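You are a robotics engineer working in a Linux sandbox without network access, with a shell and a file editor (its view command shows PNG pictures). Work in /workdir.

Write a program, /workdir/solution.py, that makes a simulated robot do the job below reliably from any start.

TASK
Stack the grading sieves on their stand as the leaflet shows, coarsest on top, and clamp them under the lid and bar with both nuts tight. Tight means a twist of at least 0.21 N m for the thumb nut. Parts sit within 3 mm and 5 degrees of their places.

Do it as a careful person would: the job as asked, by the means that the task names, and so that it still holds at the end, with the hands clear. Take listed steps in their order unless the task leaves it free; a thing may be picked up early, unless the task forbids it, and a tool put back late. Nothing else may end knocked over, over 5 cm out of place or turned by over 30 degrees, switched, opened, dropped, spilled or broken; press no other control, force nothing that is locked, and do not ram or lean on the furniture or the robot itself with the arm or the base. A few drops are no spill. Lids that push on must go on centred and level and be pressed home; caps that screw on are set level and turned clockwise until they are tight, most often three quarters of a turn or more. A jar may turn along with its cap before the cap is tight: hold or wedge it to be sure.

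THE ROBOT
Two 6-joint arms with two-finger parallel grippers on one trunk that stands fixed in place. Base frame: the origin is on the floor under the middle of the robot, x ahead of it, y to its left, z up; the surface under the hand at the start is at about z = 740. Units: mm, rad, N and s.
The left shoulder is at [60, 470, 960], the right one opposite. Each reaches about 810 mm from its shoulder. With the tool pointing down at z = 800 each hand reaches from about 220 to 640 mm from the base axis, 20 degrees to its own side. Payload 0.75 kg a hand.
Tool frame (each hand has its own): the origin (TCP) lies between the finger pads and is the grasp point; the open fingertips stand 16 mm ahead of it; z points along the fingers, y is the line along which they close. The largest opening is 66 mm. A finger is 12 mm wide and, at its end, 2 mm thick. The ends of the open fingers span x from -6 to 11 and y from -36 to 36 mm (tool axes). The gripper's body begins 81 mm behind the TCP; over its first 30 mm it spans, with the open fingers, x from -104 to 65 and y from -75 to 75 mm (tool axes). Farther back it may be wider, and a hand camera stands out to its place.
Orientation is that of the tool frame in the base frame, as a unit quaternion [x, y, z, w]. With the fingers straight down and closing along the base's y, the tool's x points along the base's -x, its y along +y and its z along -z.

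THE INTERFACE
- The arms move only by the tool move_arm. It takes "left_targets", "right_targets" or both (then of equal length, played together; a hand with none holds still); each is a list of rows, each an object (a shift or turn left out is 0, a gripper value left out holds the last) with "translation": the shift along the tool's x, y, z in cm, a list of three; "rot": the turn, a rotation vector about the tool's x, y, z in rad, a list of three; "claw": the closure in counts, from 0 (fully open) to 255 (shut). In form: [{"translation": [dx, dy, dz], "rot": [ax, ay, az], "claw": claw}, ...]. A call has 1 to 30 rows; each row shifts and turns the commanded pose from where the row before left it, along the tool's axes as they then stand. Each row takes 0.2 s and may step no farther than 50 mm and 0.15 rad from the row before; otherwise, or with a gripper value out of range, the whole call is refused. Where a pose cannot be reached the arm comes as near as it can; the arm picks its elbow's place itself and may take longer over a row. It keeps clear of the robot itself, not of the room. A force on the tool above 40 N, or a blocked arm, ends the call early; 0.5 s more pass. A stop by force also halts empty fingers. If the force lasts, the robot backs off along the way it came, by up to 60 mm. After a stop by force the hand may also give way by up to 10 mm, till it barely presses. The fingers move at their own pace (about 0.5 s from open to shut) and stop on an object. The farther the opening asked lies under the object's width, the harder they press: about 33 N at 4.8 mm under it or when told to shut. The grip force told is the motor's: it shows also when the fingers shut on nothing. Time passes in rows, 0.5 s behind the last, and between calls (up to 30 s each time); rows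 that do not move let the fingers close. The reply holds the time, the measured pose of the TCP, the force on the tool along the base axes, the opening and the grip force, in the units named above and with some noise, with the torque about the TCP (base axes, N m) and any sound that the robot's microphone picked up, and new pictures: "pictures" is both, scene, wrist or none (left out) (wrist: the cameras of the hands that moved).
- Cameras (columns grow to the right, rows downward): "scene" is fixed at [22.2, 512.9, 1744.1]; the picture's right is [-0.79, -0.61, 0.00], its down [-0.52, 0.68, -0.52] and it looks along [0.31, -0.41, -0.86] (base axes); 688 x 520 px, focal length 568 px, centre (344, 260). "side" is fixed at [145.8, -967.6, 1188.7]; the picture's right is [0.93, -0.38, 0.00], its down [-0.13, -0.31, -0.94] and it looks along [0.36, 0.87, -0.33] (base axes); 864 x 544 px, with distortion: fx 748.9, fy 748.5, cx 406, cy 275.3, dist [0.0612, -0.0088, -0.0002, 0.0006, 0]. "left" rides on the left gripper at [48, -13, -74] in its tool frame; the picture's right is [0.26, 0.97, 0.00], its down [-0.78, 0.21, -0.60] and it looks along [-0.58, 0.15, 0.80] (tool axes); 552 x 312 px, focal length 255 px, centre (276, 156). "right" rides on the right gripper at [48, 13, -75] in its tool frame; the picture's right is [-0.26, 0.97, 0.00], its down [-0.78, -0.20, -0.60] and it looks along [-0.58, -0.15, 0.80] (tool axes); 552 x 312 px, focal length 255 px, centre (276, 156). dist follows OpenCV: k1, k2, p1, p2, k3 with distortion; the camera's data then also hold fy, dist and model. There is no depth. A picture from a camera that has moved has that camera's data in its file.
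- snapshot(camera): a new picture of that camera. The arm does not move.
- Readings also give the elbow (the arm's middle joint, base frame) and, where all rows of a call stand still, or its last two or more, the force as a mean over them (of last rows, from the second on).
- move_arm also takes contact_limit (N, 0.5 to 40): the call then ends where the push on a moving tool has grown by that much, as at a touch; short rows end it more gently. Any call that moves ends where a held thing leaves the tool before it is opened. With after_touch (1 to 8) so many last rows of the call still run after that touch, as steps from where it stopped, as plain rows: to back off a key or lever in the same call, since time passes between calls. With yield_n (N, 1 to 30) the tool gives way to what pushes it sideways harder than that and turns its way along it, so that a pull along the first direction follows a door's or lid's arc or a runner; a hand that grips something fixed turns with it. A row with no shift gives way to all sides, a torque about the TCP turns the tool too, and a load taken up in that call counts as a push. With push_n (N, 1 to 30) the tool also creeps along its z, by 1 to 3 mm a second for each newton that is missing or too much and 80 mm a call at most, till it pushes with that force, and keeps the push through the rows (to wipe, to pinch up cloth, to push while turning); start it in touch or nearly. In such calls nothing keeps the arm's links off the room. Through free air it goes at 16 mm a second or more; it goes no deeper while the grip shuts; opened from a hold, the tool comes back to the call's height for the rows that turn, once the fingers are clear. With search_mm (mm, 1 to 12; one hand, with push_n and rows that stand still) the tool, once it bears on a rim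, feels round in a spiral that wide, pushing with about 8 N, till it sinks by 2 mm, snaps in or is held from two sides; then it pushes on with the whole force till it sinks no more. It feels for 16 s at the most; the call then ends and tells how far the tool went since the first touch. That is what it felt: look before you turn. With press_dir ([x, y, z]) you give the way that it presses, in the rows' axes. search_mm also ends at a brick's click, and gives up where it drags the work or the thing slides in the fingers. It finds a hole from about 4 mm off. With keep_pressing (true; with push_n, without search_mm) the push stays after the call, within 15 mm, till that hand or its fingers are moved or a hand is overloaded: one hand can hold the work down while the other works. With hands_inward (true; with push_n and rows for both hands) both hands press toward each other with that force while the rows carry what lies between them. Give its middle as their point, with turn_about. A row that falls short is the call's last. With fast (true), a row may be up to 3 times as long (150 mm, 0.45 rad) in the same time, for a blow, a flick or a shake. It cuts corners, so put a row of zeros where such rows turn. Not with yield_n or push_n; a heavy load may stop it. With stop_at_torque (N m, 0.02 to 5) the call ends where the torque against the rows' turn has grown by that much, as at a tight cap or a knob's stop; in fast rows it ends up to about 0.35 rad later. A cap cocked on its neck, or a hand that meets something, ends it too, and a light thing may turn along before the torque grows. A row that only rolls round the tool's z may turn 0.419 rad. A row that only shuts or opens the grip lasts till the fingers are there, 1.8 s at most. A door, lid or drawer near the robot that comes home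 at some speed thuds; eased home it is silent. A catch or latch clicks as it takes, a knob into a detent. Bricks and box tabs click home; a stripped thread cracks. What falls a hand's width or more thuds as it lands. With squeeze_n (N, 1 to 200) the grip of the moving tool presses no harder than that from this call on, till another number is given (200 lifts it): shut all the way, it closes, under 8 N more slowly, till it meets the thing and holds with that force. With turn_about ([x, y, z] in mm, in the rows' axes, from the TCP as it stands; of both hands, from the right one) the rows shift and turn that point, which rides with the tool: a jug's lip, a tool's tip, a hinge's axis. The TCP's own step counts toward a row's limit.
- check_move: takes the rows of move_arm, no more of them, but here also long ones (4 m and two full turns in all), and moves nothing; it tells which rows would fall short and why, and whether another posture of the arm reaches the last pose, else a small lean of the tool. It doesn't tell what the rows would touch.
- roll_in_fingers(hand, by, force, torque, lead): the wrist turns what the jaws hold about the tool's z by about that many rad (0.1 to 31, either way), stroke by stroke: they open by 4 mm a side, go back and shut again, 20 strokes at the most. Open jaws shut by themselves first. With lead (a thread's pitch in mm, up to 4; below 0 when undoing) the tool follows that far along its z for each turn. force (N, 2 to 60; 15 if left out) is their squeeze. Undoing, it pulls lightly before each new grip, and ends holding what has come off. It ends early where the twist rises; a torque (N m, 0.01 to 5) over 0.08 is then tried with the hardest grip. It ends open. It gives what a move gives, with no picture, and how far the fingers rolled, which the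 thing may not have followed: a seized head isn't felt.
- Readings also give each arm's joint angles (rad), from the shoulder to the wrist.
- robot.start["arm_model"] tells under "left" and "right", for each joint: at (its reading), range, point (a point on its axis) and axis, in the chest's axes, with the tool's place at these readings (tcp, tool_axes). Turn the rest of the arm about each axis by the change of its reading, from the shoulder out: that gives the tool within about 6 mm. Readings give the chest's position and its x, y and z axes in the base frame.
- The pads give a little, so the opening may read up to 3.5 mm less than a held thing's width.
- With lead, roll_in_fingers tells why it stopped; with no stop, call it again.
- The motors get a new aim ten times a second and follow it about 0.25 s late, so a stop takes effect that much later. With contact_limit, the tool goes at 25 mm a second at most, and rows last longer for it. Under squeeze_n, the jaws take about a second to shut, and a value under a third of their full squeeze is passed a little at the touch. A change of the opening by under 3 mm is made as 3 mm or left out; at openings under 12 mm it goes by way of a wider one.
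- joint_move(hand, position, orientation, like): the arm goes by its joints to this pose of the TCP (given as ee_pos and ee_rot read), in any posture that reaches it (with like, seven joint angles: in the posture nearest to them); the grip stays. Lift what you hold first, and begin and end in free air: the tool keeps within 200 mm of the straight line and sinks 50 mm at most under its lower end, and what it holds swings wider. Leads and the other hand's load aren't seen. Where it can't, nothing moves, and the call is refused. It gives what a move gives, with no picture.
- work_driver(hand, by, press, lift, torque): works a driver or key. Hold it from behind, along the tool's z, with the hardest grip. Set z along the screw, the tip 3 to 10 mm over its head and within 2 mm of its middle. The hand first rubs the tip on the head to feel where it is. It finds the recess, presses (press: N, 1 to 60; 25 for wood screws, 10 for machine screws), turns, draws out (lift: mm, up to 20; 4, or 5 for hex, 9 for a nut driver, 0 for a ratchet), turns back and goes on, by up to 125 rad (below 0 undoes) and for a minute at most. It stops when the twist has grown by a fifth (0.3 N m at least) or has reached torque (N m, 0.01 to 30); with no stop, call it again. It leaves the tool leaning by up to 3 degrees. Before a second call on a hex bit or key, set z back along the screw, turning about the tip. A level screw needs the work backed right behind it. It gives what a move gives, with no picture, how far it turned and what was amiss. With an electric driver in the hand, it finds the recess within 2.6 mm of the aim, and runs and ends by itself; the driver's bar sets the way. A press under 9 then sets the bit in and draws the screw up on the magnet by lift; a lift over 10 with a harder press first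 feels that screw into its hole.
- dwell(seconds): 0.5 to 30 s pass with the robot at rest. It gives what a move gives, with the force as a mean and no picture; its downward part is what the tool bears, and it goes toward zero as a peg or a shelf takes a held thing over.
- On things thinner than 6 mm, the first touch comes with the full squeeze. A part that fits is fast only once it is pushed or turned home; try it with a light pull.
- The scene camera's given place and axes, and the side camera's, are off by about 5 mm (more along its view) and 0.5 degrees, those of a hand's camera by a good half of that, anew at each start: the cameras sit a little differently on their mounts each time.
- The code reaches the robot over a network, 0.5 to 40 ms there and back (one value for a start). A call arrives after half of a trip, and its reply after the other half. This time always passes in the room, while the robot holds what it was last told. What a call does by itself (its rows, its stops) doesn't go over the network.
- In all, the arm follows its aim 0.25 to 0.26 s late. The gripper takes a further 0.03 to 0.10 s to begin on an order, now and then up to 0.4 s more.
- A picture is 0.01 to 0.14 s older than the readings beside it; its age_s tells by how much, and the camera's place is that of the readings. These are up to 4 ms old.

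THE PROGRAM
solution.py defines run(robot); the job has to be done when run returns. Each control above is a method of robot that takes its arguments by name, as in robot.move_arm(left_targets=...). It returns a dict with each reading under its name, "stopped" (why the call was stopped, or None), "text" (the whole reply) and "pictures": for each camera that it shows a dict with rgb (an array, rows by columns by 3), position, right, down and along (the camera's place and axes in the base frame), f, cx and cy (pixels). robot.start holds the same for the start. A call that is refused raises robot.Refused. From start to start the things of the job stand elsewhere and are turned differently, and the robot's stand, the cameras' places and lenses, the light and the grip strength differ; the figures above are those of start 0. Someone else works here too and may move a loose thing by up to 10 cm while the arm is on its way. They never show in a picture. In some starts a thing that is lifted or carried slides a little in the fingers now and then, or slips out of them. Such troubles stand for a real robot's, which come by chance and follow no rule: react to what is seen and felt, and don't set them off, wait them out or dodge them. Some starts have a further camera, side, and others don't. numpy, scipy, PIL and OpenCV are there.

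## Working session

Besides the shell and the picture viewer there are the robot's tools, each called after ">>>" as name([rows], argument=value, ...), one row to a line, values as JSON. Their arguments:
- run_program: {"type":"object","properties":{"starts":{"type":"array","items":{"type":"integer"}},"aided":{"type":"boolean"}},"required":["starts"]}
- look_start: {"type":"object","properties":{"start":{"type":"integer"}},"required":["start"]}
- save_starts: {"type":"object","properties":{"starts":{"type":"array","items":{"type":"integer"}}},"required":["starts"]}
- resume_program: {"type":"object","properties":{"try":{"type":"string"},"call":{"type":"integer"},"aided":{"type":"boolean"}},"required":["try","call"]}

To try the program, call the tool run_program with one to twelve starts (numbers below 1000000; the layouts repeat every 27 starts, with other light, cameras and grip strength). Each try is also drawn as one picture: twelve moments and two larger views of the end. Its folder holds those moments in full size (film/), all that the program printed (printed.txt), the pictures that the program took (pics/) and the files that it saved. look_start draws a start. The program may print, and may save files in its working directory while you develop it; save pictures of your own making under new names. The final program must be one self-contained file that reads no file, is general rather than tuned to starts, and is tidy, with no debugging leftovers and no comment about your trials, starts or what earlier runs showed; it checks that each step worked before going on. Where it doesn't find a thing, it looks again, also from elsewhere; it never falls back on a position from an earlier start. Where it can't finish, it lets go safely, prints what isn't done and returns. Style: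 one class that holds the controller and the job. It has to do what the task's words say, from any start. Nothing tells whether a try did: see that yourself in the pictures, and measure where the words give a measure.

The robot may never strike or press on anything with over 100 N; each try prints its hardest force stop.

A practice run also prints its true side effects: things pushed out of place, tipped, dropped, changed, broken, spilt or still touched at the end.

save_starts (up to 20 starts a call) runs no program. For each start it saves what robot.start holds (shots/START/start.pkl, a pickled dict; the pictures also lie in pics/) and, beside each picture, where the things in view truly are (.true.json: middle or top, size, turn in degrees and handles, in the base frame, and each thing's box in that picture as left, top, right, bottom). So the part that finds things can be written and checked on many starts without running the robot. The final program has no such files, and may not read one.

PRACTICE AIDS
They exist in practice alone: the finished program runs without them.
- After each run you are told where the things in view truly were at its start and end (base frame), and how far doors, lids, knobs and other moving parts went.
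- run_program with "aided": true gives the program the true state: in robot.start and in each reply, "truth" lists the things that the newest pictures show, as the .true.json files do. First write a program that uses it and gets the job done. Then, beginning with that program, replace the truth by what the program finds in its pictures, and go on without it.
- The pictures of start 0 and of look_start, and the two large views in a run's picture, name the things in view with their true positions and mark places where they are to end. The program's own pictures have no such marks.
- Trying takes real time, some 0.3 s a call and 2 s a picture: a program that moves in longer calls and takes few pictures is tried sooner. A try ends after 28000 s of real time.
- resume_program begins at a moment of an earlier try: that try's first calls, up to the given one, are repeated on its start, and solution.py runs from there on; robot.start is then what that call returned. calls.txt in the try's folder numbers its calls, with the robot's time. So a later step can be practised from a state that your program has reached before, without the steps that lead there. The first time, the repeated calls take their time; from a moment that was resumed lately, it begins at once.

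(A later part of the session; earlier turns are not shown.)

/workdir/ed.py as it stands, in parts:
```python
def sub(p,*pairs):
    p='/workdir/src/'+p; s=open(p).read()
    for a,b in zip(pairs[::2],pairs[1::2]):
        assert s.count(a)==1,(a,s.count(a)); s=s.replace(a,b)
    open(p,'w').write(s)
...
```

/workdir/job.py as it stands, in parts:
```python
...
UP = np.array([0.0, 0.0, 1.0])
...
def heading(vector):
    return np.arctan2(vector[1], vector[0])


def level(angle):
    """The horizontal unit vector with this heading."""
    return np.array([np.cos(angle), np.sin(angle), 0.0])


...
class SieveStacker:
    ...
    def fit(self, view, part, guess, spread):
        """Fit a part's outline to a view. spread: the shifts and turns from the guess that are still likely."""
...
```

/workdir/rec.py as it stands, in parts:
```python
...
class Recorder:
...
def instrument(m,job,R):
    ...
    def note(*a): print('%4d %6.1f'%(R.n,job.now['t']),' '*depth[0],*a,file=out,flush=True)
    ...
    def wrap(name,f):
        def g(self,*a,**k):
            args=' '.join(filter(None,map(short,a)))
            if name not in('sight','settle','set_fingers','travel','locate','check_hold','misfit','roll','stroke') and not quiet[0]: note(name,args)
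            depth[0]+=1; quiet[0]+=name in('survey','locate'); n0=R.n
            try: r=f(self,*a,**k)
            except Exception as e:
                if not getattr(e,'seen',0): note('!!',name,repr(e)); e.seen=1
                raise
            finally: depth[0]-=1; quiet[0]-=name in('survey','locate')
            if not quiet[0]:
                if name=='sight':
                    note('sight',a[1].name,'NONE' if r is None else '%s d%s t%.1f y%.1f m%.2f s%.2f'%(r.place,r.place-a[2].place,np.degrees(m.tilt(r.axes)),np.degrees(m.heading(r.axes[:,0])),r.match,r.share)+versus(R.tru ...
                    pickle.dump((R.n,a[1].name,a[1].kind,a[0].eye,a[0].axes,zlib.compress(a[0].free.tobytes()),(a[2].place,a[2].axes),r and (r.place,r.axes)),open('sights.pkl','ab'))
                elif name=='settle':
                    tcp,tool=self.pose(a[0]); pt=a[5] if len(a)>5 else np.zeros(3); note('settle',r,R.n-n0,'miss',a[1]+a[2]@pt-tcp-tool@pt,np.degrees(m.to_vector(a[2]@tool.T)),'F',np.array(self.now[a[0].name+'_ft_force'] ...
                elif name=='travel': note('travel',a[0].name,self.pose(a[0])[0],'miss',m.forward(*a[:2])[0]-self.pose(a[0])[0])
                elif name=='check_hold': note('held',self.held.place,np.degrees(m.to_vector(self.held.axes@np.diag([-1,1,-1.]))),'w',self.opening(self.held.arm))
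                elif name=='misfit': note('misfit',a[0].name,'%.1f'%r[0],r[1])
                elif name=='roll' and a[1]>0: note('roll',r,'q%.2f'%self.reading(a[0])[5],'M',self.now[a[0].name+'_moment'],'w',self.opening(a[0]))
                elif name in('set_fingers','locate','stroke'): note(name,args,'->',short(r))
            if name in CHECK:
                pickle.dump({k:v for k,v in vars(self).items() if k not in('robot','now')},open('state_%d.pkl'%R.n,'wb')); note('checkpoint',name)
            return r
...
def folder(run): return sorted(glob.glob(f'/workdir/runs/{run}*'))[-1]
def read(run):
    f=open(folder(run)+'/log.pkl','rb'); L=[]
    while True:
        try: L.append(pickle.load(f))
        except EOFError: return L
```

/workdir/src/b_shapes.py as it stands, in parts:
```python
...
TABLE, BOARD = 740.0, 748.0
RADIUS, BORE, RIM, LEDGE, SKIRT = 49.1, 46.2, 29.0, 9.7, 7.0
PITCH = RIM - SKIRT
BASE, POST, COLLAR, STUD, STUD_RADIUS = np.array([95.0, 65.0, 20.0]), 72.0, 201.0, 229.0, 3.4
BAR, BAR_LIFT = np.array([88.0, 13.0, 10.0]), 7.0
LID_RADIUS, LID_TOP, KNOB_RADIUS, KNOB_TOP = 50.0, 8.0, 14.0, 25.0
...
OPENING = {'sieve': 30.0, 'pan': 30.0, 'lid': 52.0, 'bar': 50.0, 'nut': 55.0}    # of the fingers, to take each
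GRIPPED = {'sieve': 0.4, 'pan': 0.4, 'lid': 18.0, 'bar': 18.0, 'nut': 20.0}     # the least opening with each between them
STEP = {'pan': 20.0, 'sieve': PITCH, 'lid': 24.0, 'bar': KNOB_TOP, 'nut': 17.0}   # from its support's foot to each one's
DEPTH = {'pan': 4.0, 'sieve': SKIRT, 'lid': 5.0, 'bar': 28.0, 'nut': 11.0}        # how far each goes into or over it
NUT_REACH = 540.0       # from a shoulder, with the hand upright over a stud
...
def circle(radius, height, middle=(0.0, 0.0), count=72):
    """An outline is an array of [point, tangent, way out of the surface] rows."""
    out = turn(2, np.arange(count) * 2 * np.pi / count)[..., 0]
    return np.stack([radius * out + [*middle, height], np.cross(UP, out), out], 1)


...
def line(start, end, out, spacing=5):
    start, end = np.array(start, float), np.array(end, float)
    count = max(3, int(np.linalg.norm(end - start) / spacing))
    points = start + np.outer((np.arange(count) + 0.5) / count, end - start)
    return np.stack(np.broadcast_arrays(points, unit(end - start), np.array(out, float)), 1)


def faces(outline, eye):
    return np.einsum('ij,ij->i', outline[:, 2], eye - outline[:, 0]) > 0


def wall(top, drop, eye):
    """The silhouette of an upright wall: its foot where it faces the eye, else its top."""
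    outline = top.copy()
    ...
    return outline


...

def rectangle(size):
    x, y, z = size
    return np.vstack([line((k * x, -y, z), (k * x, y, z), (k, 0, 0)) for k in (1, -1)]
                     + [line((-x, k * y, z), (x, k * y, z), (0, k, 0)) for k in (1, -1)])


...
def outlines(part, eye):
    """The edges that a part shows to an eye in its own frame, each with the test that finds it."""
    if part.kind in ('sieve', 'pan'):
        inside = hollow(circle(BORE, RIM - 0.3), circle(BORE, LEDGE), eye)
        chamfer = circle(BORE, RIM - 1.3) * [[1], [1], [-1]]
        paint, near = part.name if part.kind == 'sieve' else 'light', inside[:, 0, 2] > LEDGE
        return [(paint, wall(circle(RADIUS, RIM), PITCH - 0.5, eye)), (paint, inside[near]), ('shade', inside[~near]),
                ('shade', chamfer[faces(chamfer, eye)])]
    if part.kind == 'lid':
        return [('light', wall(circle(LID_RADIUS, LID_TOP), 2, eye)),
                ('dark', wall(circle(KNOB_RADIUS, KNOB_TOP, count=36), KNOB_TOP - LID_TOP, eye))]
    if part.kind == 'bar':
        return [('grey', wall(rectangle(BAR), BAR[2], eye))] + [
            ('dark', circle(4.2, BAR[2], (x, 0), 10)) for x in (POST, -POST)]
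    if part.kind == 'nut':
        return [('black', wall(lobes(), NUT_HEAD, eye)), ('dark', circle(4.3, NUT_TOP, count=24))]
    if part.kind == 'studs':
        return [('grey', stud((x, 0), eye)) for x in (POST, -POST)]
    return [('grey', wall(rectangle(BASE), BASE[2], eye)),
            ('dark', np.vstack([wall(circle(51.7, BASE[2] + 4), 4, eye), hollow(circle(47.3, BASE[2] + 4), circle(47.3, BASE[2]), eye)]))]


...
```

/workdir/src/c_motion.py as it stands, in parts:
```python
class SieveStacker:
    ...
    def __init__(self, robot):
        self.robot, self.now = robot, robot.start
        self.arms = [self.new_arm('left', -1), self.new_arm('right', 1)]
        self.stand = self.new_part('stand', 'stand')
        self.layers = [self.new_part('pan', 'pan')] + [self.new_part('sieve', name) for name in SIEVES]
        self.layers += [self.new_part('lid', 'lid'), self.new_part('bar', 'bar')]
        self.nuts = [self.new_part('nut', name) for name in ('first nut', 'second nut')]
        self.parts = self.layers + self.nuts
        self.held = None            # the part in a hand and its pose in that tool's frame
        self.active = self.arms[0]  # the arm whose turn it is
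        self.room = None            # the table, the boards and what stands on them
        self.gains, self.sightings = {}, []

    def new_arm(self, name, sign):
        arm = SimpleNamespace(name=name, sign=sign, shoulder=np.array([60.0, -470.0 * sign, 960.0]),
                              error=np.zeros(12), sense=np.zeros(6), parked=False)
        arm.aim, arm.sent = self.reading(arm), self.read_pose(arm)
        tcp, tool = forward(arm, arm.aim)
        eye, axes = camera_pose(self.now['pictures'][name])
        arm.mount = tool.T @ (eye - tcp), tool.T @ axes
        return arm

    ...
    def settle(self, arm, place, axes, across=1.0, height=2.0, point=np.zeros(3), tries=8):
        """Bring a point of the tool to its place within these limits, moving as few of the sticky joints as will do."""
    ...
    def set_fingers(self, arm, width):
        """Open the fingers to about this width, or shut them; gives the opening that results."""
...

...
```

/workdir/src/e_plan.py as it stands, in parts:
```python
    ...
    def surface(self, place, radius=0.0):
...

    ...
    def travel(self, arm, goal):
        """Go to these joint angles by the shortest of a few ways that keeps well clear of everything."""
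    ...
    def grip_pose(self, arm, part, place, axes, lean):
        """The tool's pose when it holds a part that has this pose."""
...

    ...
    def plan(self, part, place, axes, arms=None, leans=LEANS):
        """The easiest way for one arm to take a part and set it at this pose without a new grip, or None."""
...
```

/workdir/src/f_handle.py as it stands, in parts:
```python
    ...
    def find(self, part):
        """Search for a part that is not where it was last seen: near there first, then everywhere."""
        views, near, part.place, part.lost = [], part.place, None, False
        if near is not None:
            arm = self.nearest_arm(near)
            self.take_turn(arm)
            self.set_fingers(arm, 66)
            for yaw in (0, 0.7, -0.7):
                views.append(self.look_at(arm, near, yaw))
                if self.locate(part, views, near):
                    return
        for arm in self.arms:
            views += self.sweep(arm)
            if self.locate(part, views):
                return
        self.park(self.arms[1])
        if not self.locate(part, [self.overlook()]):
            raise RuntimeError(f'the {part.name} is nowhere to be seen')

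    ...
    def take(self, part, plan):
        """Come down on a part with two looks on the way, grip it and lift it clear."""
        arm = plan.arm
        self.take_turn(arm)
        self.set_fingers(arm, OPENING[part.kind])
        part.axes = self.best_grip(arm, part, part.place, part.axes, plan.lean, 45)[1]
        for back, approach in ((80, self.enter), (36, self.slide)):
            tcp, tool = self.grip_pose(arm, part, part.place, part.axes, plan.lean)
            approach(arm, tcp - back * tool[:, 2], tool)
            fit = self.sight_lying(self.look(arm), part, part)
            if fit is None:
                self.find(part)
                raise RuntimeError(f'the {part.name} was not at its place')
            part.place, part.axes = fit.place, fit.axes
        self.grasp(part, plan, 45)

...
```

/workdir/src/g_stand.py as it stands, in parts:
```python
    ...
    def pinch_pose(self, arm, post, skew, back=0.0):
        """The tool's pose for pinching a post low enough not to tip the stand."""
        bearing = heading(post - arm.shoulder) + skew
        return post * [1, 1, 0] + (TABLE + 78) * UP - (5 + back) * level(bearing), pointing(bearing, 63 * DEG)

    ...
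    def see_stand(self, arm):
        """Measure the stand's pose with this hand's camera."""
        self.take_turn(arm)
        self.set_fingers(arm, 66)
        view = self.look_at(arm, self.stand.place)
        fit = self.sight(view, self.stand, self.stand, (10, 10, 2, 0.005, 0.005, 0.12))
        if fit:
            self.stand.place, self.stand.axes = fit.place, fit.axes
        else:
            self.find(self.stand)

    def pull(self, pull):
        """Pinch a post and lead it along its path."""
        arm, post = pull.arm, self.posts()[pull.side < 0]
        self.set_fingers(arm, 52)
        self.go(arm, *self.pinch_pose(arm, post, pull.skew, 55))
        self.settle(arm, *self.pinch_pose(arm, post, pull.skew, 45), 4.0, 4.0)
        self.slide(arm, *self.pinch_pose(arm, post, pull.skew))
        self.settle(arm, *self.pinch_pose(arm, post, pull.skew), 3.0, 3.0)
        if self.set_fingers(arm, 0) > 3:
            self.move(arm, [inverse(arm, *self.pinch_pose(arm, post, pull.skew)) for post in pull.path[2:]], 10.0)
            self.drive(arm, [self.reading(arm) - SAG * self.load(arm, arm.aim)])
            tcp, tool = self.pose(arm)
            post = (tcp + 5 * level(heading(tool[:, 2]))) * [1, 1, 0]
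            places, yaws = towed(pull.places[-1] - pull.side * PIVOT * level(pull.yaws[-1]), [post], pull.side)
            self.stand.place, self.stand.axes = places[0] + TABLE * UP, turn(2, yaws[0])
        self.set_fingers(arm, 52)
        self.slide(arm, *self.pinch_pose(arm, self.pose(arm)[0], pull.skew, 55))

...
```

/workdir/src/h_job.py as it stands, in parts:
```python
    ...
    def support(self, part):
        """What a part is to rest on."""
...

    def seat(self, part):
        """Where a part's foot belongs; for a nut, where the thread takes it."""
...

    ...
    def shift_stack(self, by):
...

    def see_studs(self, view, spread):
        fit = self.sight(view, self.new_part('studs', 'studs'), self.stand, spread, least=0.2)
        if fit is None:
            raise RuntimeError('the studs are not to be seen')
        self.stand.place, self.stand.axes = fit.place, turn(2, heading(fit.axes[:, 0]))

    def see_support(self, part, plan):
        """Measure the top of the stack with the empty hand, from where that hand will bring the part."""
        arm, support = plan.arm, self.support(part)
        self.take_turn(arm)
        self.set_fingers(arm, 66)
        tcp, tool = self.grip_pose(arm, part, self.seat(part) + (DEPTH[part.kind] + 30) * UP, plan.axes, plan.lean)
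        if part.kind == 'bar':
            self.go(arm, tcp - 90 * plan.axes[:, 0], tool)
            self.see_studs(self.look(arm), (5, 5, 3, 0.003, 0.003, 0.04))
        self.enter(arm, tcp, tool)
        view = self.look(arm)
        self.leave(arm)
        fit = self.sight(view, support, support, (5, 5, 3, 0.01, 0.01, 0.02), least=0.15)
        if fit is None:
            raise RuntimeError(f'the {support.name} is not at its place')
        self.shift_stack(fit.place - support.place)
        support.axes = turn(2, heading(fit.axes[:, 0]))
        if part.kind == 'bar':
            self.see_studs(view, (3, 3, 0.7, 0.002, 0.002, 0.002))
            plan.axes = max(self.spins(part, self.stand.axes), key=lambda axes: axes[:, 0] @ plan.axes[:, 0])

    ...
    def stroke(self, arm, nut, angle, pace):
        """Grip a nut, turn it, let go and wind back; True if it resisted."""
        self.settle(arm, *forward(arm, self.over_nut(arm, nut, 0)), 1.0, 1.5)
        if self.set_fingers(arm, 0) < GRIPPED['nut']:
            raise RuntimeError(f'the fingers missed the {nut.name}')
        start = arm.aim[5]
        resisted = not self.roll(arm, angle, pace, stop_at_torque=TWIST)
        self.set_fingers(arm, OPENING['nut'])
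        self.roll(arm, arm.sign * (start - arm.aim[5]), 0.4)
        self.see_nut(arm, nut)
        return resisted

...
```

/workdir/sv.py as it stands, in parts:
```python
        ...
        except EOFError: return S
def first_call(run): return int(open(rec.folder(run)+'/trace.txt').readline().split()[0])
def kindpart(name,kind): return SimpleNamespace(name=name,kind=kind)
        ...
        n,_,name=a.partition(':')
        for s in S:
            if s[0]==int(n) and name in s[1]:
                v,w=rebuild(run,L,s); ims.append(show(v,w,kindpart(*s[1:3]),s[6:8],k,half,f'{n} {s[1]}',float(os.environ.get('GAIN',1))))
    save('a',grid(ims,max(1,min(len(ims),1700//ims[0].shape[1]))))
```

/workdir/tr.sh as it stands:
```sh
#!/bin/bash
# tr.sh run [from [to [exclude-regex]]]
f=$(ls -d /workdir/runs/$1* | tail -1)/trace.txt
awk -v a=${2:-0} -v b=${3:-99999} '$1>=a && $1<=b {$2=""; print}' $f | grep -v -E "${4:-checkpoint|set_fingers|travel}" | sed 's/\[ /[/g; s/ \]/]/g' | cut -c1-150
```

```bash
cd /workdir; ./tr.sh 018 526 657 'checkpoint|set_fingers|travel'
```

```text
526  sight bar [486.7 -229.9 745.8] d[3.6 -0.5 -9.2] t0.0 y29.0 m1.00 s0.66 err[-0.3 3.1 -2.2] T0/-151.0
526  sight bar [485.6 -230.4 747.9] d[2.5 -1. -3.8] t1.2 y29.1 m0.82 s0.53 err[-1.3 2.6 -0.1] T0/-151.0
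526  mount bar
526  see_support bar plan(right lean 20 strain 1.7)
529  sight studs [405.7 7.7 735.8] d[-2.9 0.6 1.2] t0.0 y80.2 m0.57 s0.57 err[-2.2 4.8 -3.7] T0/-100.0
531  sight lid [408.3 4.6 911.6] d[-3.7 2.6 -0.2] t0.9 y82.7 m0.94 s0.60 err[-1.8 2.4 -2.9] T0/120.0
531  sight studs [404.8 7.8 735.5] d[2.8 -2.5 -0.1] t0.0 y80.2 m0.66 s0.33 err[-3.2 4.8 -4.] T0/-100.0
531  take bar plan(right lean 20 strain 1.7)
534  sight bar [485.9 -230.1 748.7] d[-0.8 -0.2 -6.3] t0.0 y29.1 m1.00 s0.67 err[-1.1 2.9 0.7] T0/-151.0
534  sight bar [486.9 -229.9 747.4] d[0.2 0. 1.5] t1.1 y29.2 m1.00 s0.67 err[-0.2 3.2 -0.6] T0/-151.0
536  sight bar [487.5 -230. 747.5] d[1.6 0.1 -7.5] t0.0 y29.1 m1.00 s0.70 err[0.5 3. -0.5] T0/-151.0
536  sight bar [488.1 -229.9 746.9] d[2.2 0.3 -1.7] t1.0 y29.1 m1.00 s0.70 err[1.1 3.2 -1.1] T0/-151.0
536  grasp bar plan(right lean 20 strain 1.7) 45
537  settle True 1 miss [0.7 -0.6 -2.3] [-0.2 -0.2 -0.1] F [-6.6 -3.5 2.7]
546  settle False 8 miss [-1.2 -0.5 -2.6] [0. -0.1 0.1] F [-5.6 -4.6 26.9]
549  sight bar [484.2 -230.7 786.8] d[-1.2 -0.6 -2.5] t0.6 y29.3 m0.80 s0.32 err[-1.8 3.2 -3.2] T1/-151.0
549  held [7.2 -0. 20.4] [-0.2 19. -0.2] w 25.2
549  bring bar
551  sight bar [316.9 20.5 985.4] d[0. -0. 0.2] t0.7 y80.5 m0.78 s0.31 err[-3. 2.6 -4.6] T1/-100.0
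551  sight bar [316.9 20.5 985.6] d[0. -0.1 0.4] t0.9 y80.5 m0.82 s0.33 err[-3.1 2.5 -4.4] T1/-100.0
551  held [7.2 -0.1 20.2] [-0.2 19.1 -0.2] w 25.2
553  lower bar [0. 0. 0.]
554  sight bar [404.3 6.5 967.8] d[-0. -0. 0.2] t0.7 y80.6 m0.85 s0.34 err[-1.7 2.6 -3.2] T1/-100.0
554  sight bar [404.1 6. 968.1] d[-0.2 -0.5 0.4] t0.7 y80.6 m0.82 s0.33 err[-1.9 2.1 -2.9] T1/-100.0
554  held [7.2 -0. 20.] [-0.2 19.2 -0.3] w 25.2
562  settle False 8 miss [-0.7 -0.4 -0.1] [-0.1 0.4 0.2] F [2.7 4.6 -3.6]
564  sight bar [404.7 6.8 964.8] d[0.1 -0.2 -0.2] t1.1 y80.2 m0.85 s0.34 err[-2.4 2.7 -3.2] T1/-100.0
564  sight bar [404.5 6. 965.] d[-0.1 -0.9 0.] t1.1 y80.3 m0.82 s0.33 err[-2.6 2. -3.] T1/-100.0
564  held [7.4 -0.2 20.2] [-0.2 19.5 -0.3] w 25.2
564  misfit bar 10.7 [-0.8 -0.4 0.]
566  sight bar [406.6 6.2 968.] d[-0. -0. 0.1] t0.6 y80.3 m0.88 s0.35 err[-2.4 2.3 -3.] T1/-100.0
566  sight bar [406.4 5.5 968.2] d[-0.2 -0.7 0.2] t0.5 y80.3 m0.85 s0.34 err[-2.6 1.6 -2.8] T1/-100.0
566  held [7.4 -0.1 20.1] [-0.2 19.6 -0.3] w 25.2
569  settle True 3 miss [0. 0.3 1.7] [0.1 -0.2 0.2] F [10.5 14.4 0.5]
571  sight bar [406.1 5.8 952.7] d[0. -0. -0.1] t0.2 y80.1 m0.82 s0.33 err[-1.9 2.8 -4.3] T1/-100.0
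571  sight bar [405.8 5.1 953.1] d[-0.3 -0.7 0.4] t0.3 y80.0 m0.82 s0.33 err[-2.2 2.2 -3.9] T1/-100.0
571  held [7.5 -0.2 20.2] [-0.2 19.6 -0.3] w 25.2
571  misfit bar -2.6 [0. 0.1 0.]
573  sight bar [406.6 6.3 937.] d[-0.1 0.2 0.2] t0.4 y80.4 m0.88 s0.35 err[-1.4 3.3 -4.] T0/-100.0
573  sight bar [406.7 6.4 936.9] d[-0. 0.3 0.1] t0.6 y80.4 m0.85 s0.34 err[-1.4 3.4 -4.1] T0/-100.0
573  held [7.2 -0. 20.] [-0.2 19.3 -0.2] w 25.2
573  misfit bar 1.1 [-0.2 -0.3 0.]
573  let_go
576  sight bar [406.7 8.4 936.8] d[0.1 2.1 -0.2] t0.0 y80.2 m0.93 s0.62 err[-1.3 5.4 -4.2] T0/-100.0
576  sight bar [406.3 7.6 937.2] d[-0.3 1.3 0.1] t1.3 y80.2 m0.92 s0.61 err[-1.6 4.6 -3.8] T0/-100.0
576  misfit bar 0.4 [-0. -0. 0.]
576  mount first nut
576  see_support first nut plan(left lean 0 strain 0.4)
581  sight bar [415.3 4.1 923.6] d[10.5 -3.7 -12.9] t0.2 y79.9 m0.73 s0.47 err[7.3 1.2 -17.4] T0/-100.0
581  take first nut plan(left lean 0 strain 0.4)
584  sight first nut [522.7 340.7 750.2] d[-0.1 0.4 2.2] t0.0 y89.9 m0.90 s0.90 err[0.7 -2.3 2.2] T0/-66.0
584  sight first nut [523.1 341. 750.1] d[0.2 0.7 1.7] t2.1 y89.9 m0.91 s0.91 err[0.8 -2.2 2.1] T0/-66.0
586  sight first nut [522.7 339.9 747.9] d[-0. -0.8 -0.1] t0.0 y89.9 m0.90 s0.90 err[0.7 -3.1 -0.1] T0/-66.0
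586  sight first nut [522.7 340.1 747.9] d[-0.1 -0.6 -2.4] t1.1 y89.9 m0.89 s0.89 err[0.7 -3.1 -0.1] T0/-66.0
586  grasp first nut plan(left lean 0 strain 0.4) 45
587  settle True 1 miss [-0.4 -1.4 -0.6] [-0.4 -0.1 0.3] F [0.4 0.2 3.4]
588  settle True 0 miss [-0.8 0.4 0.8] [0.1 -0.3 0.2] F [-0.7 0.1 2.9]
591  sight first nut [526. 339.2 792.6] d[1.2 -0.3 0.] t0.9 y89.8 m0.84 s0.56 err[0.9 -2.7 -1.4] T0/-65.0
591  held [-0.1 -1.3 18.6] [1. 0.7 -0.2] w 30.0
591  bring first nut
593  sight first nut [343.7 88.3 978.4] d[-0. -0. 0.] t0.3 y-10.1 m0.71 s0.44 err[-1.4 -1.7 -0.6] T2/-165.0
593  sight first nut [345.4 88.5 975.] d[1.8 0.2 -3.3] t0.4 y-10.1 m0.68 s0.43 err[0.4 -1.5 -4.] T2/-165.0
593  held [-0.1 -1.3 18.6] [1. 0.7 -0.2] w 30.0
595  lower first nut [0. 0. 0.]
596  sight first nut [430.3 75.8 963.6] d[-0. -0.1 -0.] t0.8 y-9.6 m0.71 s0.44 err[-1.8 -2.1 -0.4] T2/-165.0
596  sight first nut [430.3 76. 963.6] d[-0.1 0.1 0.1] t0.8 y-9.6 m0.71 s0.44 err[-1.8 -2. -0.4] T2/-165.0
596  held [-0.1 -1.4 18.6] [0.9 0.7 -0.2] w 30.0
604  settle False 8 miss [-1.3 -4. 3.4] [-0.4 -0.7 -0.3] F [21.9 -11.6 2.7]
606  sight first nut NONE
606  sight first nut NONE
606  held [-0.1 -1.4 18.6] [0.9 0.7 -0.2] w 30.0
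606  misfit first nut 11.2 [-0.2 0.1 0.]
608  sight first nut NONE
608  held [-0.1 -1.4 18.6] [0.9 0.7 -0.2] w 30.0
616  settle False 8 miss [-1.3 -1.6 -0.] [0.3 -1.3 -0.3] F [6.9 2.1 1.1]
618  sight first nut NONE
618  held [-0.1 -1.4 18.6] [0.9 0.7 -0.2] w 30.0
618  misfit first nut 10.7 [-0.1 0.2 0.]
620  sight first nut NONE
620  held [-0.1 -1.4 18.6] [0.9 0.7 -0.2] w 30.0
628  settle False 8 miss [-3.7 -3.9 0.5] [-0.1 -0.2 -0.4] F [2.8 14.9 -0.5]
630  sight first nut NONE
630  held [-0.1 -1.4 18.6] [0.9 0.7 -0.2] w 30.0
630  misfit first nut 10.0 [-0.2 0.2 0.]
632  sight first nut NONE
632  held [-0.1 -1.4 18.6] [0.9 0.7 -0.2] w 30.0
640  settle False 8 miss [2.7 3.3 -5.2] [0.6 0.3 0.] F [16.3 -12.2 7.8]
642  sight first nut NONE
642  held [-0.1 -1.4 18.6] [0.9 0.7 -0.2] w 30.0
642  misfit first nut 16.7 [-0.3 0.3 0.]
644  sight first nut NONE
644  held [-0.1 -1.4 18.6] [0.9 0.7 -0.2] w 30.0
652  settle False 8 miss [-0.7 -0. -0.3] [-0.2 -0.4 0.1] F [1.8 2.5 0.9]
654  sight first nut NONE
654  held [-0.1 -1.4 18.6] [0.9 0.7 -0.2] w 30.0
654  misfit first nut 4.8 [-0.2 0.1 0.]
654  let_go
655  SOUND heard: thud
657  sight first nut NONE
657  sight first nut NONE
657  !! mount RuntimeError('the first nut is not at its place')
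657  recover
```

```bash
cd /workdir; python - <<'E'
import re
s=open('sv.py').read()
s=s.replace("def first_call(run): return int(open(rec.folder(run)+'/trace.txt').readline().split()[0])","def first_call(run): return int(open(rec.folder(run)+'/trace.txt').readline().split()[0])")
open('sv.py','w').write(s)
E
python sv.py 018 2 0 447:studs 449:studs 467 576 581 596 2>&1 | tail -3
```

```text
(no output)
```

View /workdir/v/a.png

```text
read_image /workdir/v/a.png failed: ret.returncode=1, ret.stderr=b'convert: the picture is 1104x5616 pixels; each side may be at most 4096\n'
```

```bash
cd /workdir; python - <<'E'
s=open('sv.py').read()
s=s.replace("""        for s in S:
            if s[0]==int(n) and name in s[1]:
""","""        for s in [s for s in S if s[0]==int(n) and name in s[1]][-1:]:
            if 1:
""").replace("1700//ims","(1700 if half else 2300)//ims")
open('sv.py','w').write(s)
E
python sv.py 018 2 0 447:studs 449:studs 467 576 581 596 2>&1 | tail -3
```

```text
(no output)
```

View /workdir/v/a.png

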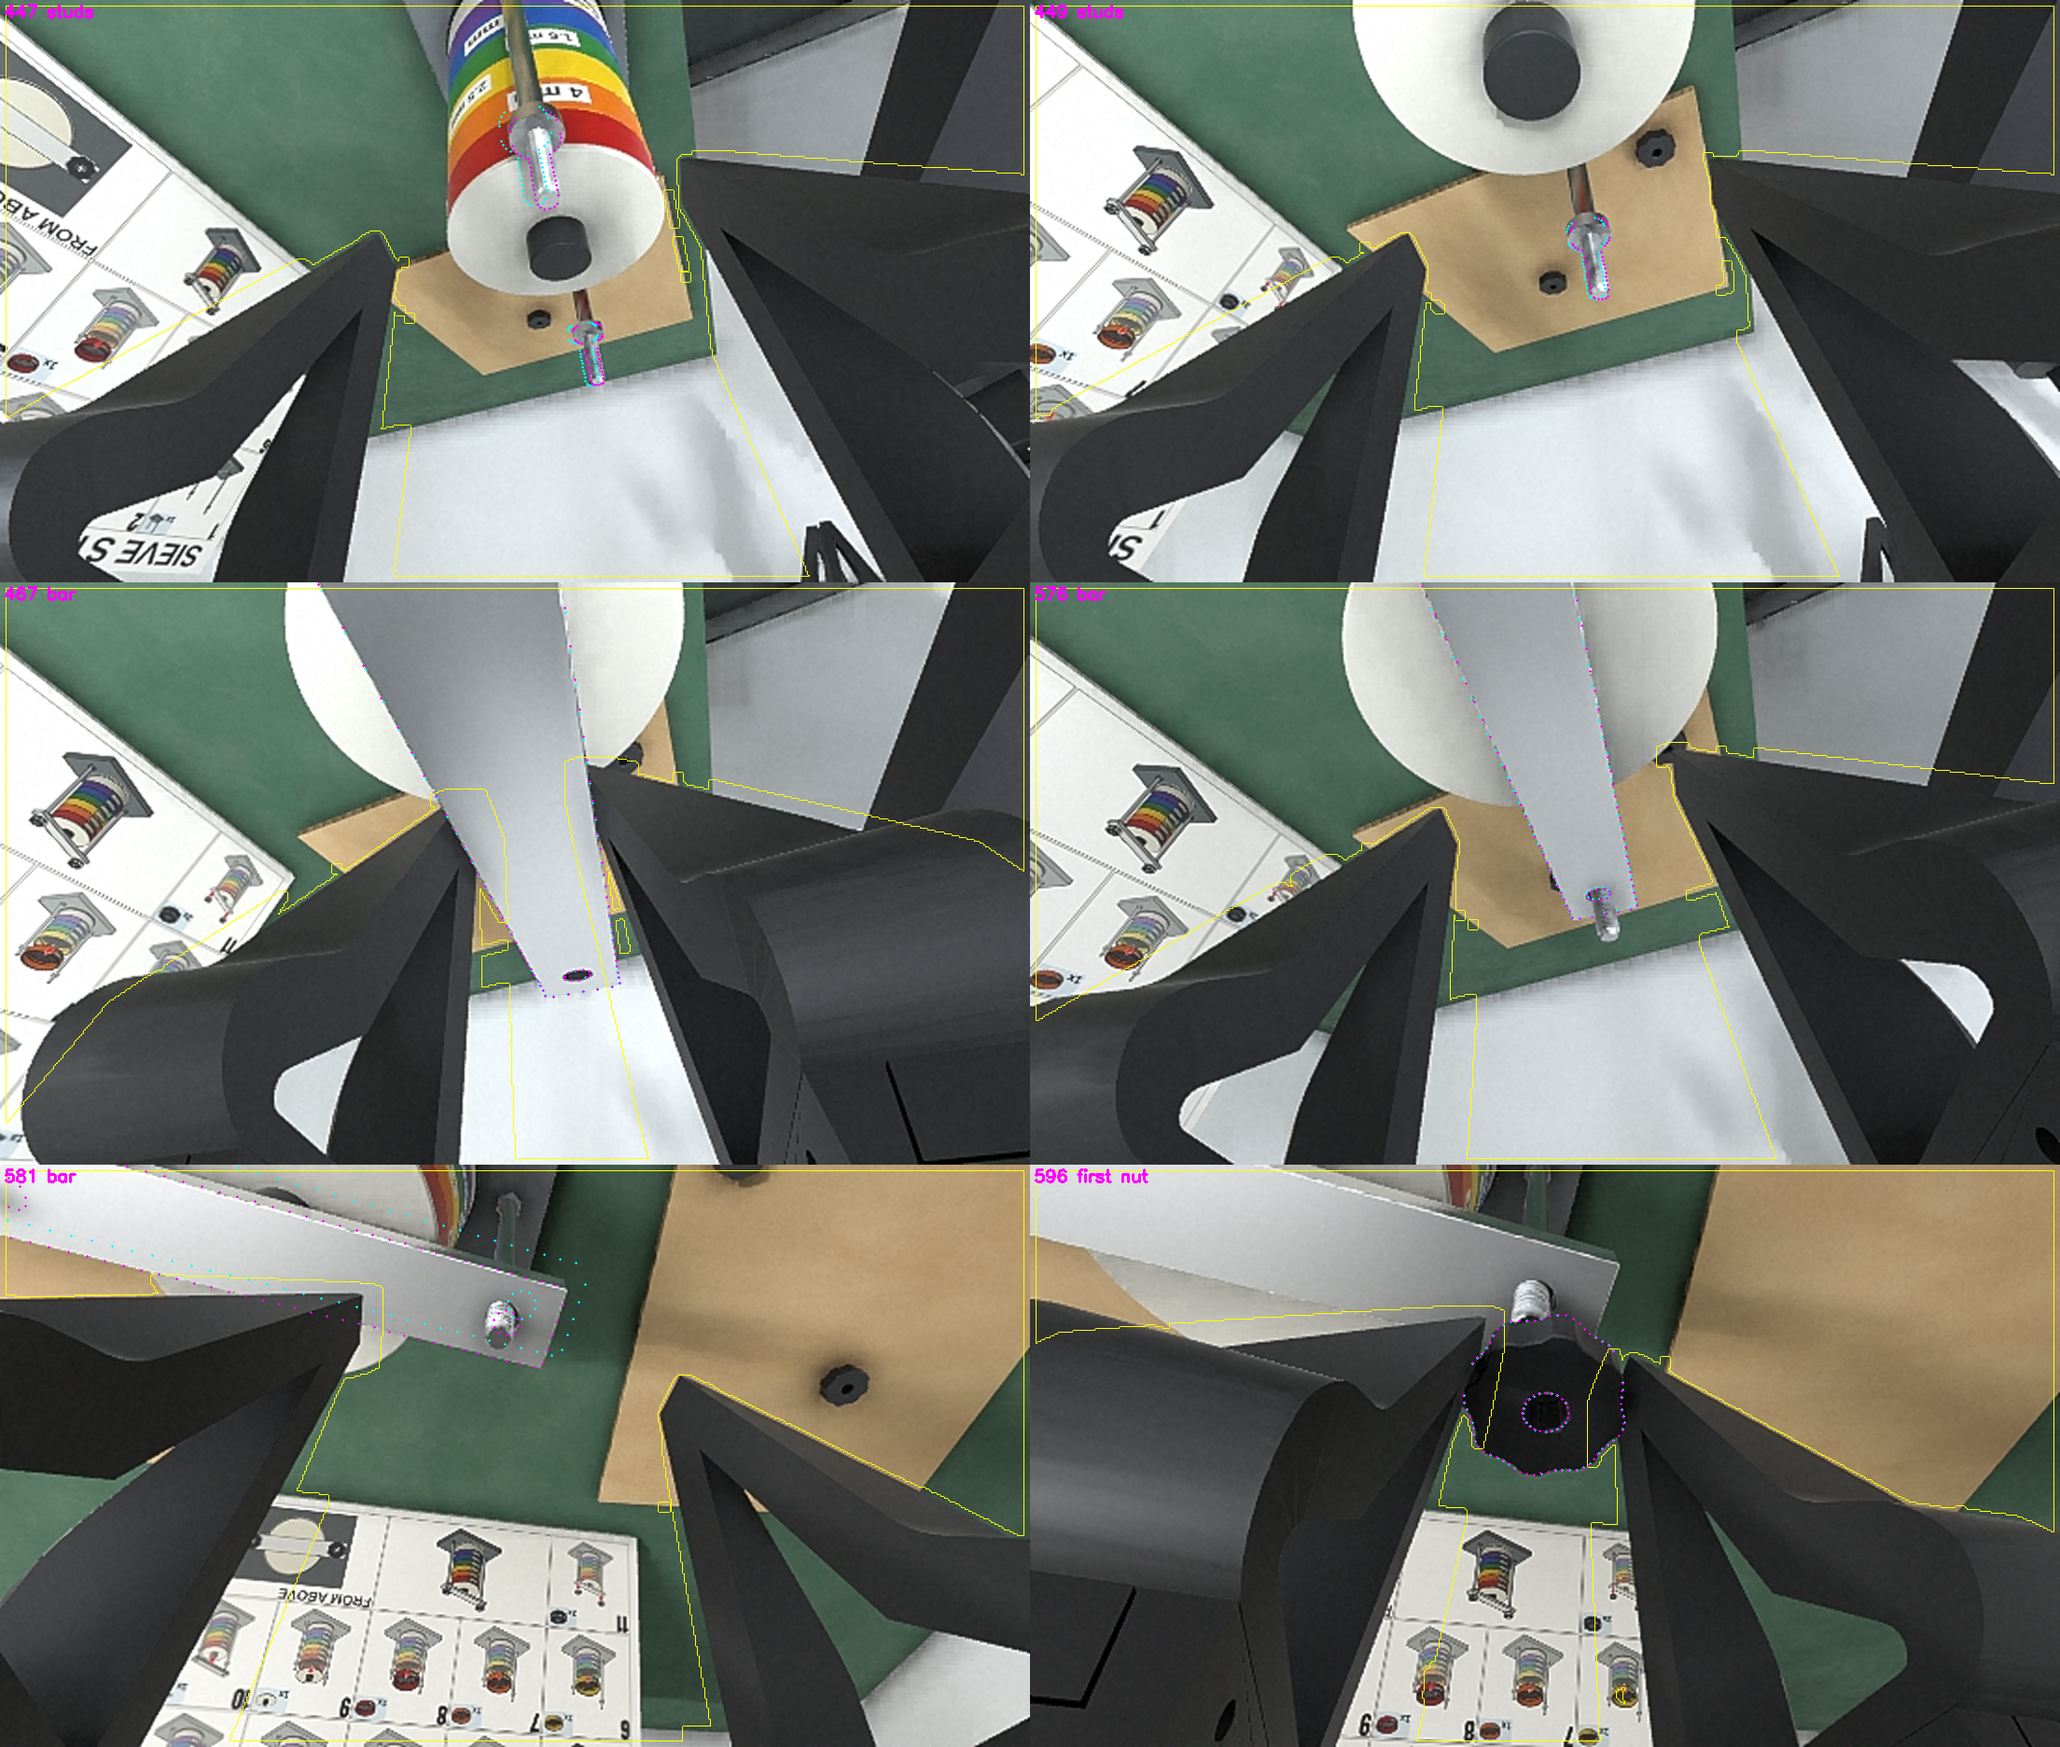

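```bash
cd /workdir; ./tr.sh 018 100 196 'checkpoint|travel|held'; ls runs/018_start0/pics/*.png | wc -l; ls runs/018_start0/state*
```

```text
101  sight first nut [522.9 340.3 748.5] d[-0.1 -0.6 0.5] t0.0 y89.9 m0.91 s0.91 err[0.9 -2.7 0.5] T0/-66.0
101  sight first nut [522.9 340.8 748.1] d[-0.1 -0.1 1.7] t1.7 y89.9 m0.94 s0.94 err[0.8 -2.5 0.1] T0/-66.0
101  see_stand right
104  set_fingers right 66 -> 66.00
106  sight stand [565.2 36.6 736.4] d[2.3 2.3 -3.1] t0.3 y93.1 m0.82 s0.79 err[1.8 4.4 -3.1] T0/-87.0
106  pull
107  set_fingers right 52 -> 52.00
109  settle True 1 miss [-1.8 0.9 -0.2] [-0.2 0.3 0.1] F [-6.9 -6.2 3.6]
110  settle True 0 miss [-1. 1.9 0.8] [0.1 -0. 0.1] F [-8.1 -7.5 3.6]
111  set_fingers right 0 -> 8.80
114  set_fingers right 52 -> 52.40
115  see_stand right
116  set_fingers right 66 -> 66.00
118  sight stand [510.6 6.6 736.9] d[33.8 0.3 -3.1] t0.2 y59.4 m0.89 s0.87 err[-0.4 5. -2.6] T0/-121.0
118  see_stand left
121  set_fingers left 66 -> 66.00
123  sight stand [511.8 1.3 736.] d[1.2 -5.3 -0.9] t0.1 y58.0 m0.77 s0.70 err[0.8 -0.6 -3.5] T0/-121.0
123  pull
124  set_fingers left 52 -> 52.00
126  settle True 1 miss [1.3 0.2 -0.5] [-0.1 -0.1 0.2] F [-6.5 5.4 3.]
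127  settle True 0 miss [0.6 -0.8 0.4] [0.1 -0.5 -0.1] F [-8.2 5.2 3.2]
128  set_fingers left 0 -> 8.80
131  set_fingers left 52 -> 52.00
132  see_stand left
133  set_fingers left 66 -> 66.00
135  sight stand [444.7 50.3 735.2] d[5.2 -3.5 -4.8] t0.2 y112.7 m0.88 s0.85 err[1. -1. -4.3] T0/-67.0
135  see_stand right
138  set_fingers right 66 -> 66.00
140  sight stand [442.7 54.3 738.9] d[-2. 4. 3.8] t0.2 y112.9 m0.84 s0.76 err[-0.9 3.4 -0.6] T0/-67.0
140  pull
141  set_fingers right 52 -> 52.00
143  settle True 1 miss [1.1 0.3 -1.1] [0.1 -0.1 -0.1] F [-3.9 -4.9 1.8]
144  settle True 0 miss [-0.6 0.3 1.5] [-0.2 -0.4 0.3] F [-5.2 -6.3 4.2]
145  set_fingers right 0 -> 8.80
148  set_fingers right 52 -> 51.60
149  see_stand right
150  set_fingers right 66 -> 65.60
152  sight stand [409.2 3.6 736.1] d[-0.5 4.5 -3.9] t0.2 y82.3 m0.95 s0.90 err[-0.6 2.9 -3.4] T0/-98.0
152  mount pan
152  see_support pan plan(right lean 0 strain 1.1)
153  set_fingers right 66 -> 65.60
157  sight stand [409.4 2.1 737.5] d[0.2 -1.6 1.4] t0.9 y82.4 m0.70 s0.46 err[-0.9 2.9 -2.] T0/-98.0
157  take pan plan(right lean 0 strain 1.1)
158  set_fingers right 30.00 -> 29.60
160  sight pan [454.7 -231.5 748.5] d[-1.8 0.7 0.5] t0.2 y0.0 m0.74 s0.53 err[-2.3 3.5 1.] T0/-88.0
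160  sight pan [454.9 -231.6 748.4] d[-1.6 0.6 0.4] t0.7 y-0.0 m0.74 s0.53 err[-2.3 3.5 0.9] T0/-88.0
162  sight pan [454.9 -230.7 747.9] d[0.2 0.8 -0.1] t0.3 y0.0 m0.85 s0.60 err[-2.1 4.3 0.4] T0/-88.0
162  sight pan [455. -230.8 747.9] d[0.3 0.7 -0.6] t0.7 y0.0 m0.86 s0.60 err[-2.1 4.3 0.4] T0/-88.0
162  grasp pan plan(right lean 0 strain 1.1) 45
163  settle True 1 miss [1.5 0.2 -0.1] [0.1 -0. -0.1] F [-1.7 -2.5 2.7]
169  settle True 5 miss [0.5 0.8 0.9] [0.6 -0.6 -0.] F [2.9 3.5 1.9]
170  set_fingers right 0 -> 1.20
172  sight pan [453.1 -232.3 792.8] d[-2.3 0.3 0.1] t1.2 y-0.0 m0.78 s0.40 err[-2.1 3.9 -0.7] T1/-91.0
172  bring pan
175  sight pan [326.6 13.1 785.9] d[0. -0. -0.1] t0.5 y97.7 m0.66 s0.34 err[-1.5 1.2 -1.6] T1/7.0
175  sight pan [326.7 13.1 785.8] d[0.1 -0. -0.2] t0.5 y97.7 m0.66 s0.34 err[-1.4 1.2 -1.7] T1/7.0
177  lower pan [0. 0. 0.]
178  sight pan [409.5 -0. 764.4] d[0. 0. -0.1] t0.5 y97.3 m0.67 s0.35 err[-1.5 1.1 -1.1] T1/6.0
178  sight pan [409.6 0. 764.3] d[0.2 0. -0.2] t0.3 y97.3 m0.65 s0.33 err[-1.4 1.1 -1.2] T1/6.0
182  settle True 4 miss [-0.3 0.4 1.6] [-0. 0.1 -0.6] F [2.2 4.3 -4.2]
184  sight pan NONE
184  sight pan [411.2 3.7 761.] d[0.8 0.1 2.7] t3.6 y97.2 m0.60 s0.31 err[-1.7 1.4 -1.5] T3/6.0
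184  misfit pan 6.4 [-1. -0.3 0.]
186  sight pan NONE
186  sight pan [407. -1. 762.3] d[-0.8 0.1 -2.7] t2.9 y97.3 m0.64 s0.33 err[-1.3 1.1 -2.2] T3/6.0
190  settle True 4 miss [0.5 0.1 1.1] [1.2 -0.4 0.9] F [-5.9 -9.2 0.3]
192  sight pan [408.5 2.3 758.4] d[0.1 0. 0.5] t0.5 y97.1 m0.60 s0.31 err[-1.6 1.2 -1.1] T0/6.0
192  sight pan [408.5 2.3 758.4] d[0.1 0. 0.5] t0.6 y97.1 m0.62 s0.32 err[-1.6 1.2 -1.1] T0/6.0
192  misfit pan 1.3 [-0.2 -0.2 0.]
192  let_go
193  set_fingers right 30.00 -> 30.40
195  sight pan [408.7 2.1 759.1] d[0.1 -0.2 0.7] t0.2 y97.1 m0.82 s0.56 err[-1.4 1.1 -0.4] T0/6.0
195  sight pan [408.7 2.2 759.] d[0.2 -0.1 0.7] t0.4 y97.1 m0.83 s0.57 err[-1.3 1.1 -0.5] T0/6.0
195  misfit pan 1.7 [-0.1 -0. 0.]
196  mount purple
196  see_support purple plan(left lean 0 strain 0.0)
180
runs/018_start0/state_101.pkl
runs/018_start0/state_115.pkl
runs/018_start0/state_132.pkl
runs/018_start0/state_149.pkl
runs/018_start0/state_152.pkl
runs/018_start0/state_177.pkl
runs/018_start0/state_196.pkl
runs/018_start0/state_220.pkl
runs/018_start0/state_235.pkl
runs/018_start0/state_260.pkl
runs/018_start0/state_268.pkl
runs/018_start0/state_291.pkl
runs/018_start0/state_299.pkl
runs/018_start0/state_322.pkl
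runs/018_start0/state_337.pkl
runs/018_start0/state_360.pkl
runs/018_start0/state_375.pkl
runs/018_start0/state_396.pkl
runs/018_start0/state_407.pkl
runs/018_start0/state_435.pkl
runs/018_start0/state_444.pkl
runs/018_start0/state_46.pkl
runs/018_start0/state_466.pkl
runs/018_start0/state_553.pkl
runs/018_start0/state_576.pkl
runs/018_start0/state_595.pkl
runs/018_start0/state_63.pkl
runs/018_start0/state_84.pkl
```

```bash
cd /workdir; cat > /tmp/e.py <<'E'
import sys; sys.path.insert(0,'/workdir')
from ed import *
sub('b_shapes.py',"'lid': 24.0, 'bar': KNOB_TOP,","'lid': PITCH,","'lid': 5.0, 'bar': 28.0","'lid': SKIRT, 'bar': 28.0",
"""        return [('grey', wall(rectangle(BAR), BAR[2], eye))] + [
            ('dark', circle(4.2, BAR[2], (x, 0), 10)) for x in (POST, -POST)]""",
"""        top = rectangle(BAR, 3)
        return [('grey', top[~faces(top, eye)]), ('light', top[faces(top, eye)])] + [
            ('dark', circle(4.2, BAR[2], (x, 0), 10)) for x in (POST, -POST)]""",
"""def rectangle(size):
    x, y, z = size
    return np.vstack([line((k * x, -y, z), (k * x, y, z), (k, 0, 0)) for k in (1, -1)]""",
"""def rectangle(size, end_spacing=5):
    x, y, z = size
    return np.vstack([line((k * x, -y, z), (k * x, y, z), (k, 0, 0), end_spacing) for k in (1, -1)]""")
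sub('g_stand.py',"(TABLE + 78) * UP - (5 + back) * level(bearing)","(TABLE + 76) * UP + (4 - back) * level(bearing)",
"post = (tcp + 5 * level(heading(tool[:, 2]))) * [1, 1, 0]","post = (tcp - 4 * level(heading(tool[:, 2]))) * [1, 1, 0]")
sub('f_handle.py',"""        tcp, tool = self.grip_pose(arm, part, part.place, part.axes, plan.lean)
        self.settle(arm, tcp - 26""","""        tcp, tool = self.grip_pose(arm, part, part.place, part.axes, plan.lean)
        if part.kind == 'bar' and part.place[2] < self.surface(part.place) + BAR_LIFT / 2:
            tcp = tcp + 4 * UP
        self.settle(arm, tcp - 26""")
sub('c_motion.py',"error=np.zeros(12), sense=np.zeros(6), parked=False)","error=np.zeros(12), sense=np.zeros(6), offset=np.zeros(3), parked=False)",
"""        self.room = None ""","""        self.observer = None        # the arm whose camera last measured the stack
        self.room = None """)
sub('h_job.py',"""        self.set_fingers(arm, 66)
        tcp, tool = self.grip_pose(arm, part, self.seat(part) + (DEPTH""","""        self.set_fingers(arm, 66)
        handed_over = self.hand_over(arm)
        tcp, tool = self.grip_pose(arm, part, self.seat(part) + (DEPTH""",
"""        self.shift_stack(fit.place - support.place)
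""","""        arm.offset = arm.offset + handed_over * (fit.place - support.place)
        self.shift_stack(fit.place - support.place)
""",
"""    def see_studs(self""",'''    def hand_over(self, arm):
        """Put the stack where this arm's calibration has it; True if the other arm measured it last."""
        other, self.observer = self.observer or arm, arm
        self.shift_stack(arm.offset - other.offset)
        return other is not arm

    def see_studs(self''',
"""        self.set_fingers(arm, OPENING['nut'])
        self.travel(""","""        self.set_fingers(arm, OPENING['nut'])
        self.hand_over(arm)
        self.travel(""")
sub('g_stand.py',"""            self.stand.place, self.stand.axes = fit.place, fit.axes
        else:""","""            self.stand.place, self.stand.axes, self.observer = fit.place, fit.axes, arm
        else:""")
s=open('/workdir/rec.py').read()
s=s.replace("note('checkpoint',name)","note('checkpoint',name,'real %.0f'%(time.time()-T0))").replace("SAVE={}","T0=time.time()")
open('/workdir/rec.py','w').write(s)
E
python /tmp/e.py; python build.py; cat t16.py; cat t14.py | head -30
```

```text
"refit all logged sights of given kinds from perturbed guesses; print error vs truth and scatter"
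from sv import *
rng=np.random.default_rng(0)
for run in sys.argv[2:]:
    L=rec.read(run); seen=set(); v=None
    for s in sights(run):
        if s[2] not in sys.argv[1] or s[0] in seen: continue
        seen.add(s[0]); v,w=rebuild(run,L,s,v); part=kindpart(*s[1:3]); P,R=s[7] or s[6]
        t=min([t for t in w.truth if t['name'].split()[-1]==s[2]],key=lambda t:np.linalg.norm(t['centre']-P-HALF[s[2]]*UP))
        h=v.opening(w.arm)<10; P=t["centre"]-HALF[s[2]]*UP+[.5,2,-1] if not s[7] else P; F=[v.sight(w,part,SimpleNamespace(place=P+w.tool@(rng.normal(size=3)*[3,.7 if h else 3,2]),axes=from_vector(w.tool@(rng.normal(size=3)*[.01 if h else .03,.03,0]))@R),np.kron(np.eye(2),w.tool)*(4,1.2,2.5,.02,.07,.03) if h else (4,4,3,.08,.08,.05),least=.1) for _ in range(6)]
        G=[f for f in F if f]
        if not G: print(s[0],s[1],'NONE'); continue
        C=np.array([f.place+HALF[s[2]]*f.axes[:,2] for f in G]); b=max(G,key=lambda f:f.share)
        print(s[0],s[1][:3],'h' if v.opening(w.arm)<10 else ' ',len(G),'err',b.place+HALF[s[2]]*b.axes[:,2]-t['centre'],'sc %.1f t%.1f/%d m%.2f s%.2f'%(np.linalg.norm(C-np.median(C,0),axis=1).max(),tilt(b.axes)/DEG,t['tilt'],b.match,b.share))
"refit logged sights with the present code: run zoom half calls"
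from sv import *
import os
run,k,half=sys.argv[1],int(sys.argv[2]),int(sys.argv[3]); L=rec.read(run); S=sights(run); ims=[]
for a in sys.argv[4:]:
    n,_,name=a.partition(':')
    for s in [s for s in S if s[0]==int(n) and name in s[1]][:1]:
        v,w=rebuild(run,L,s); part=kindpart(*s[1:3]); g=SimpleNamespace(place=s[6][0],axes=upright(s[6][1][:,2])@s[6][1])
        f=v.fit(w,part,g,(3,3,3,.08,.08,.1),6) and v.sight(w,part,g,eval(os.environ.get('SP','(3,3,3,.08,.08,.1)')),6,least=.1)
        print(n,'NONE' if not f else '%s tilt %.1f m%.2f s%.2f sd%s'%(f.place,tilt(f.axes)/DEG,f.match,f.share,np.sqrt(np.diag(f.doubt))*[1,1,1,57,57,57])+rec.versus(w.truth,part,f))
        ims.append(show(v,w,part,[(g.place,g.axes),f and (f.place,f.axes)],k,half,n,float(os.environ.get('GAIN',1))))
save('a',grid(ims,max(1,min(len(ims),1700//ims[0].shape[1]))))
```

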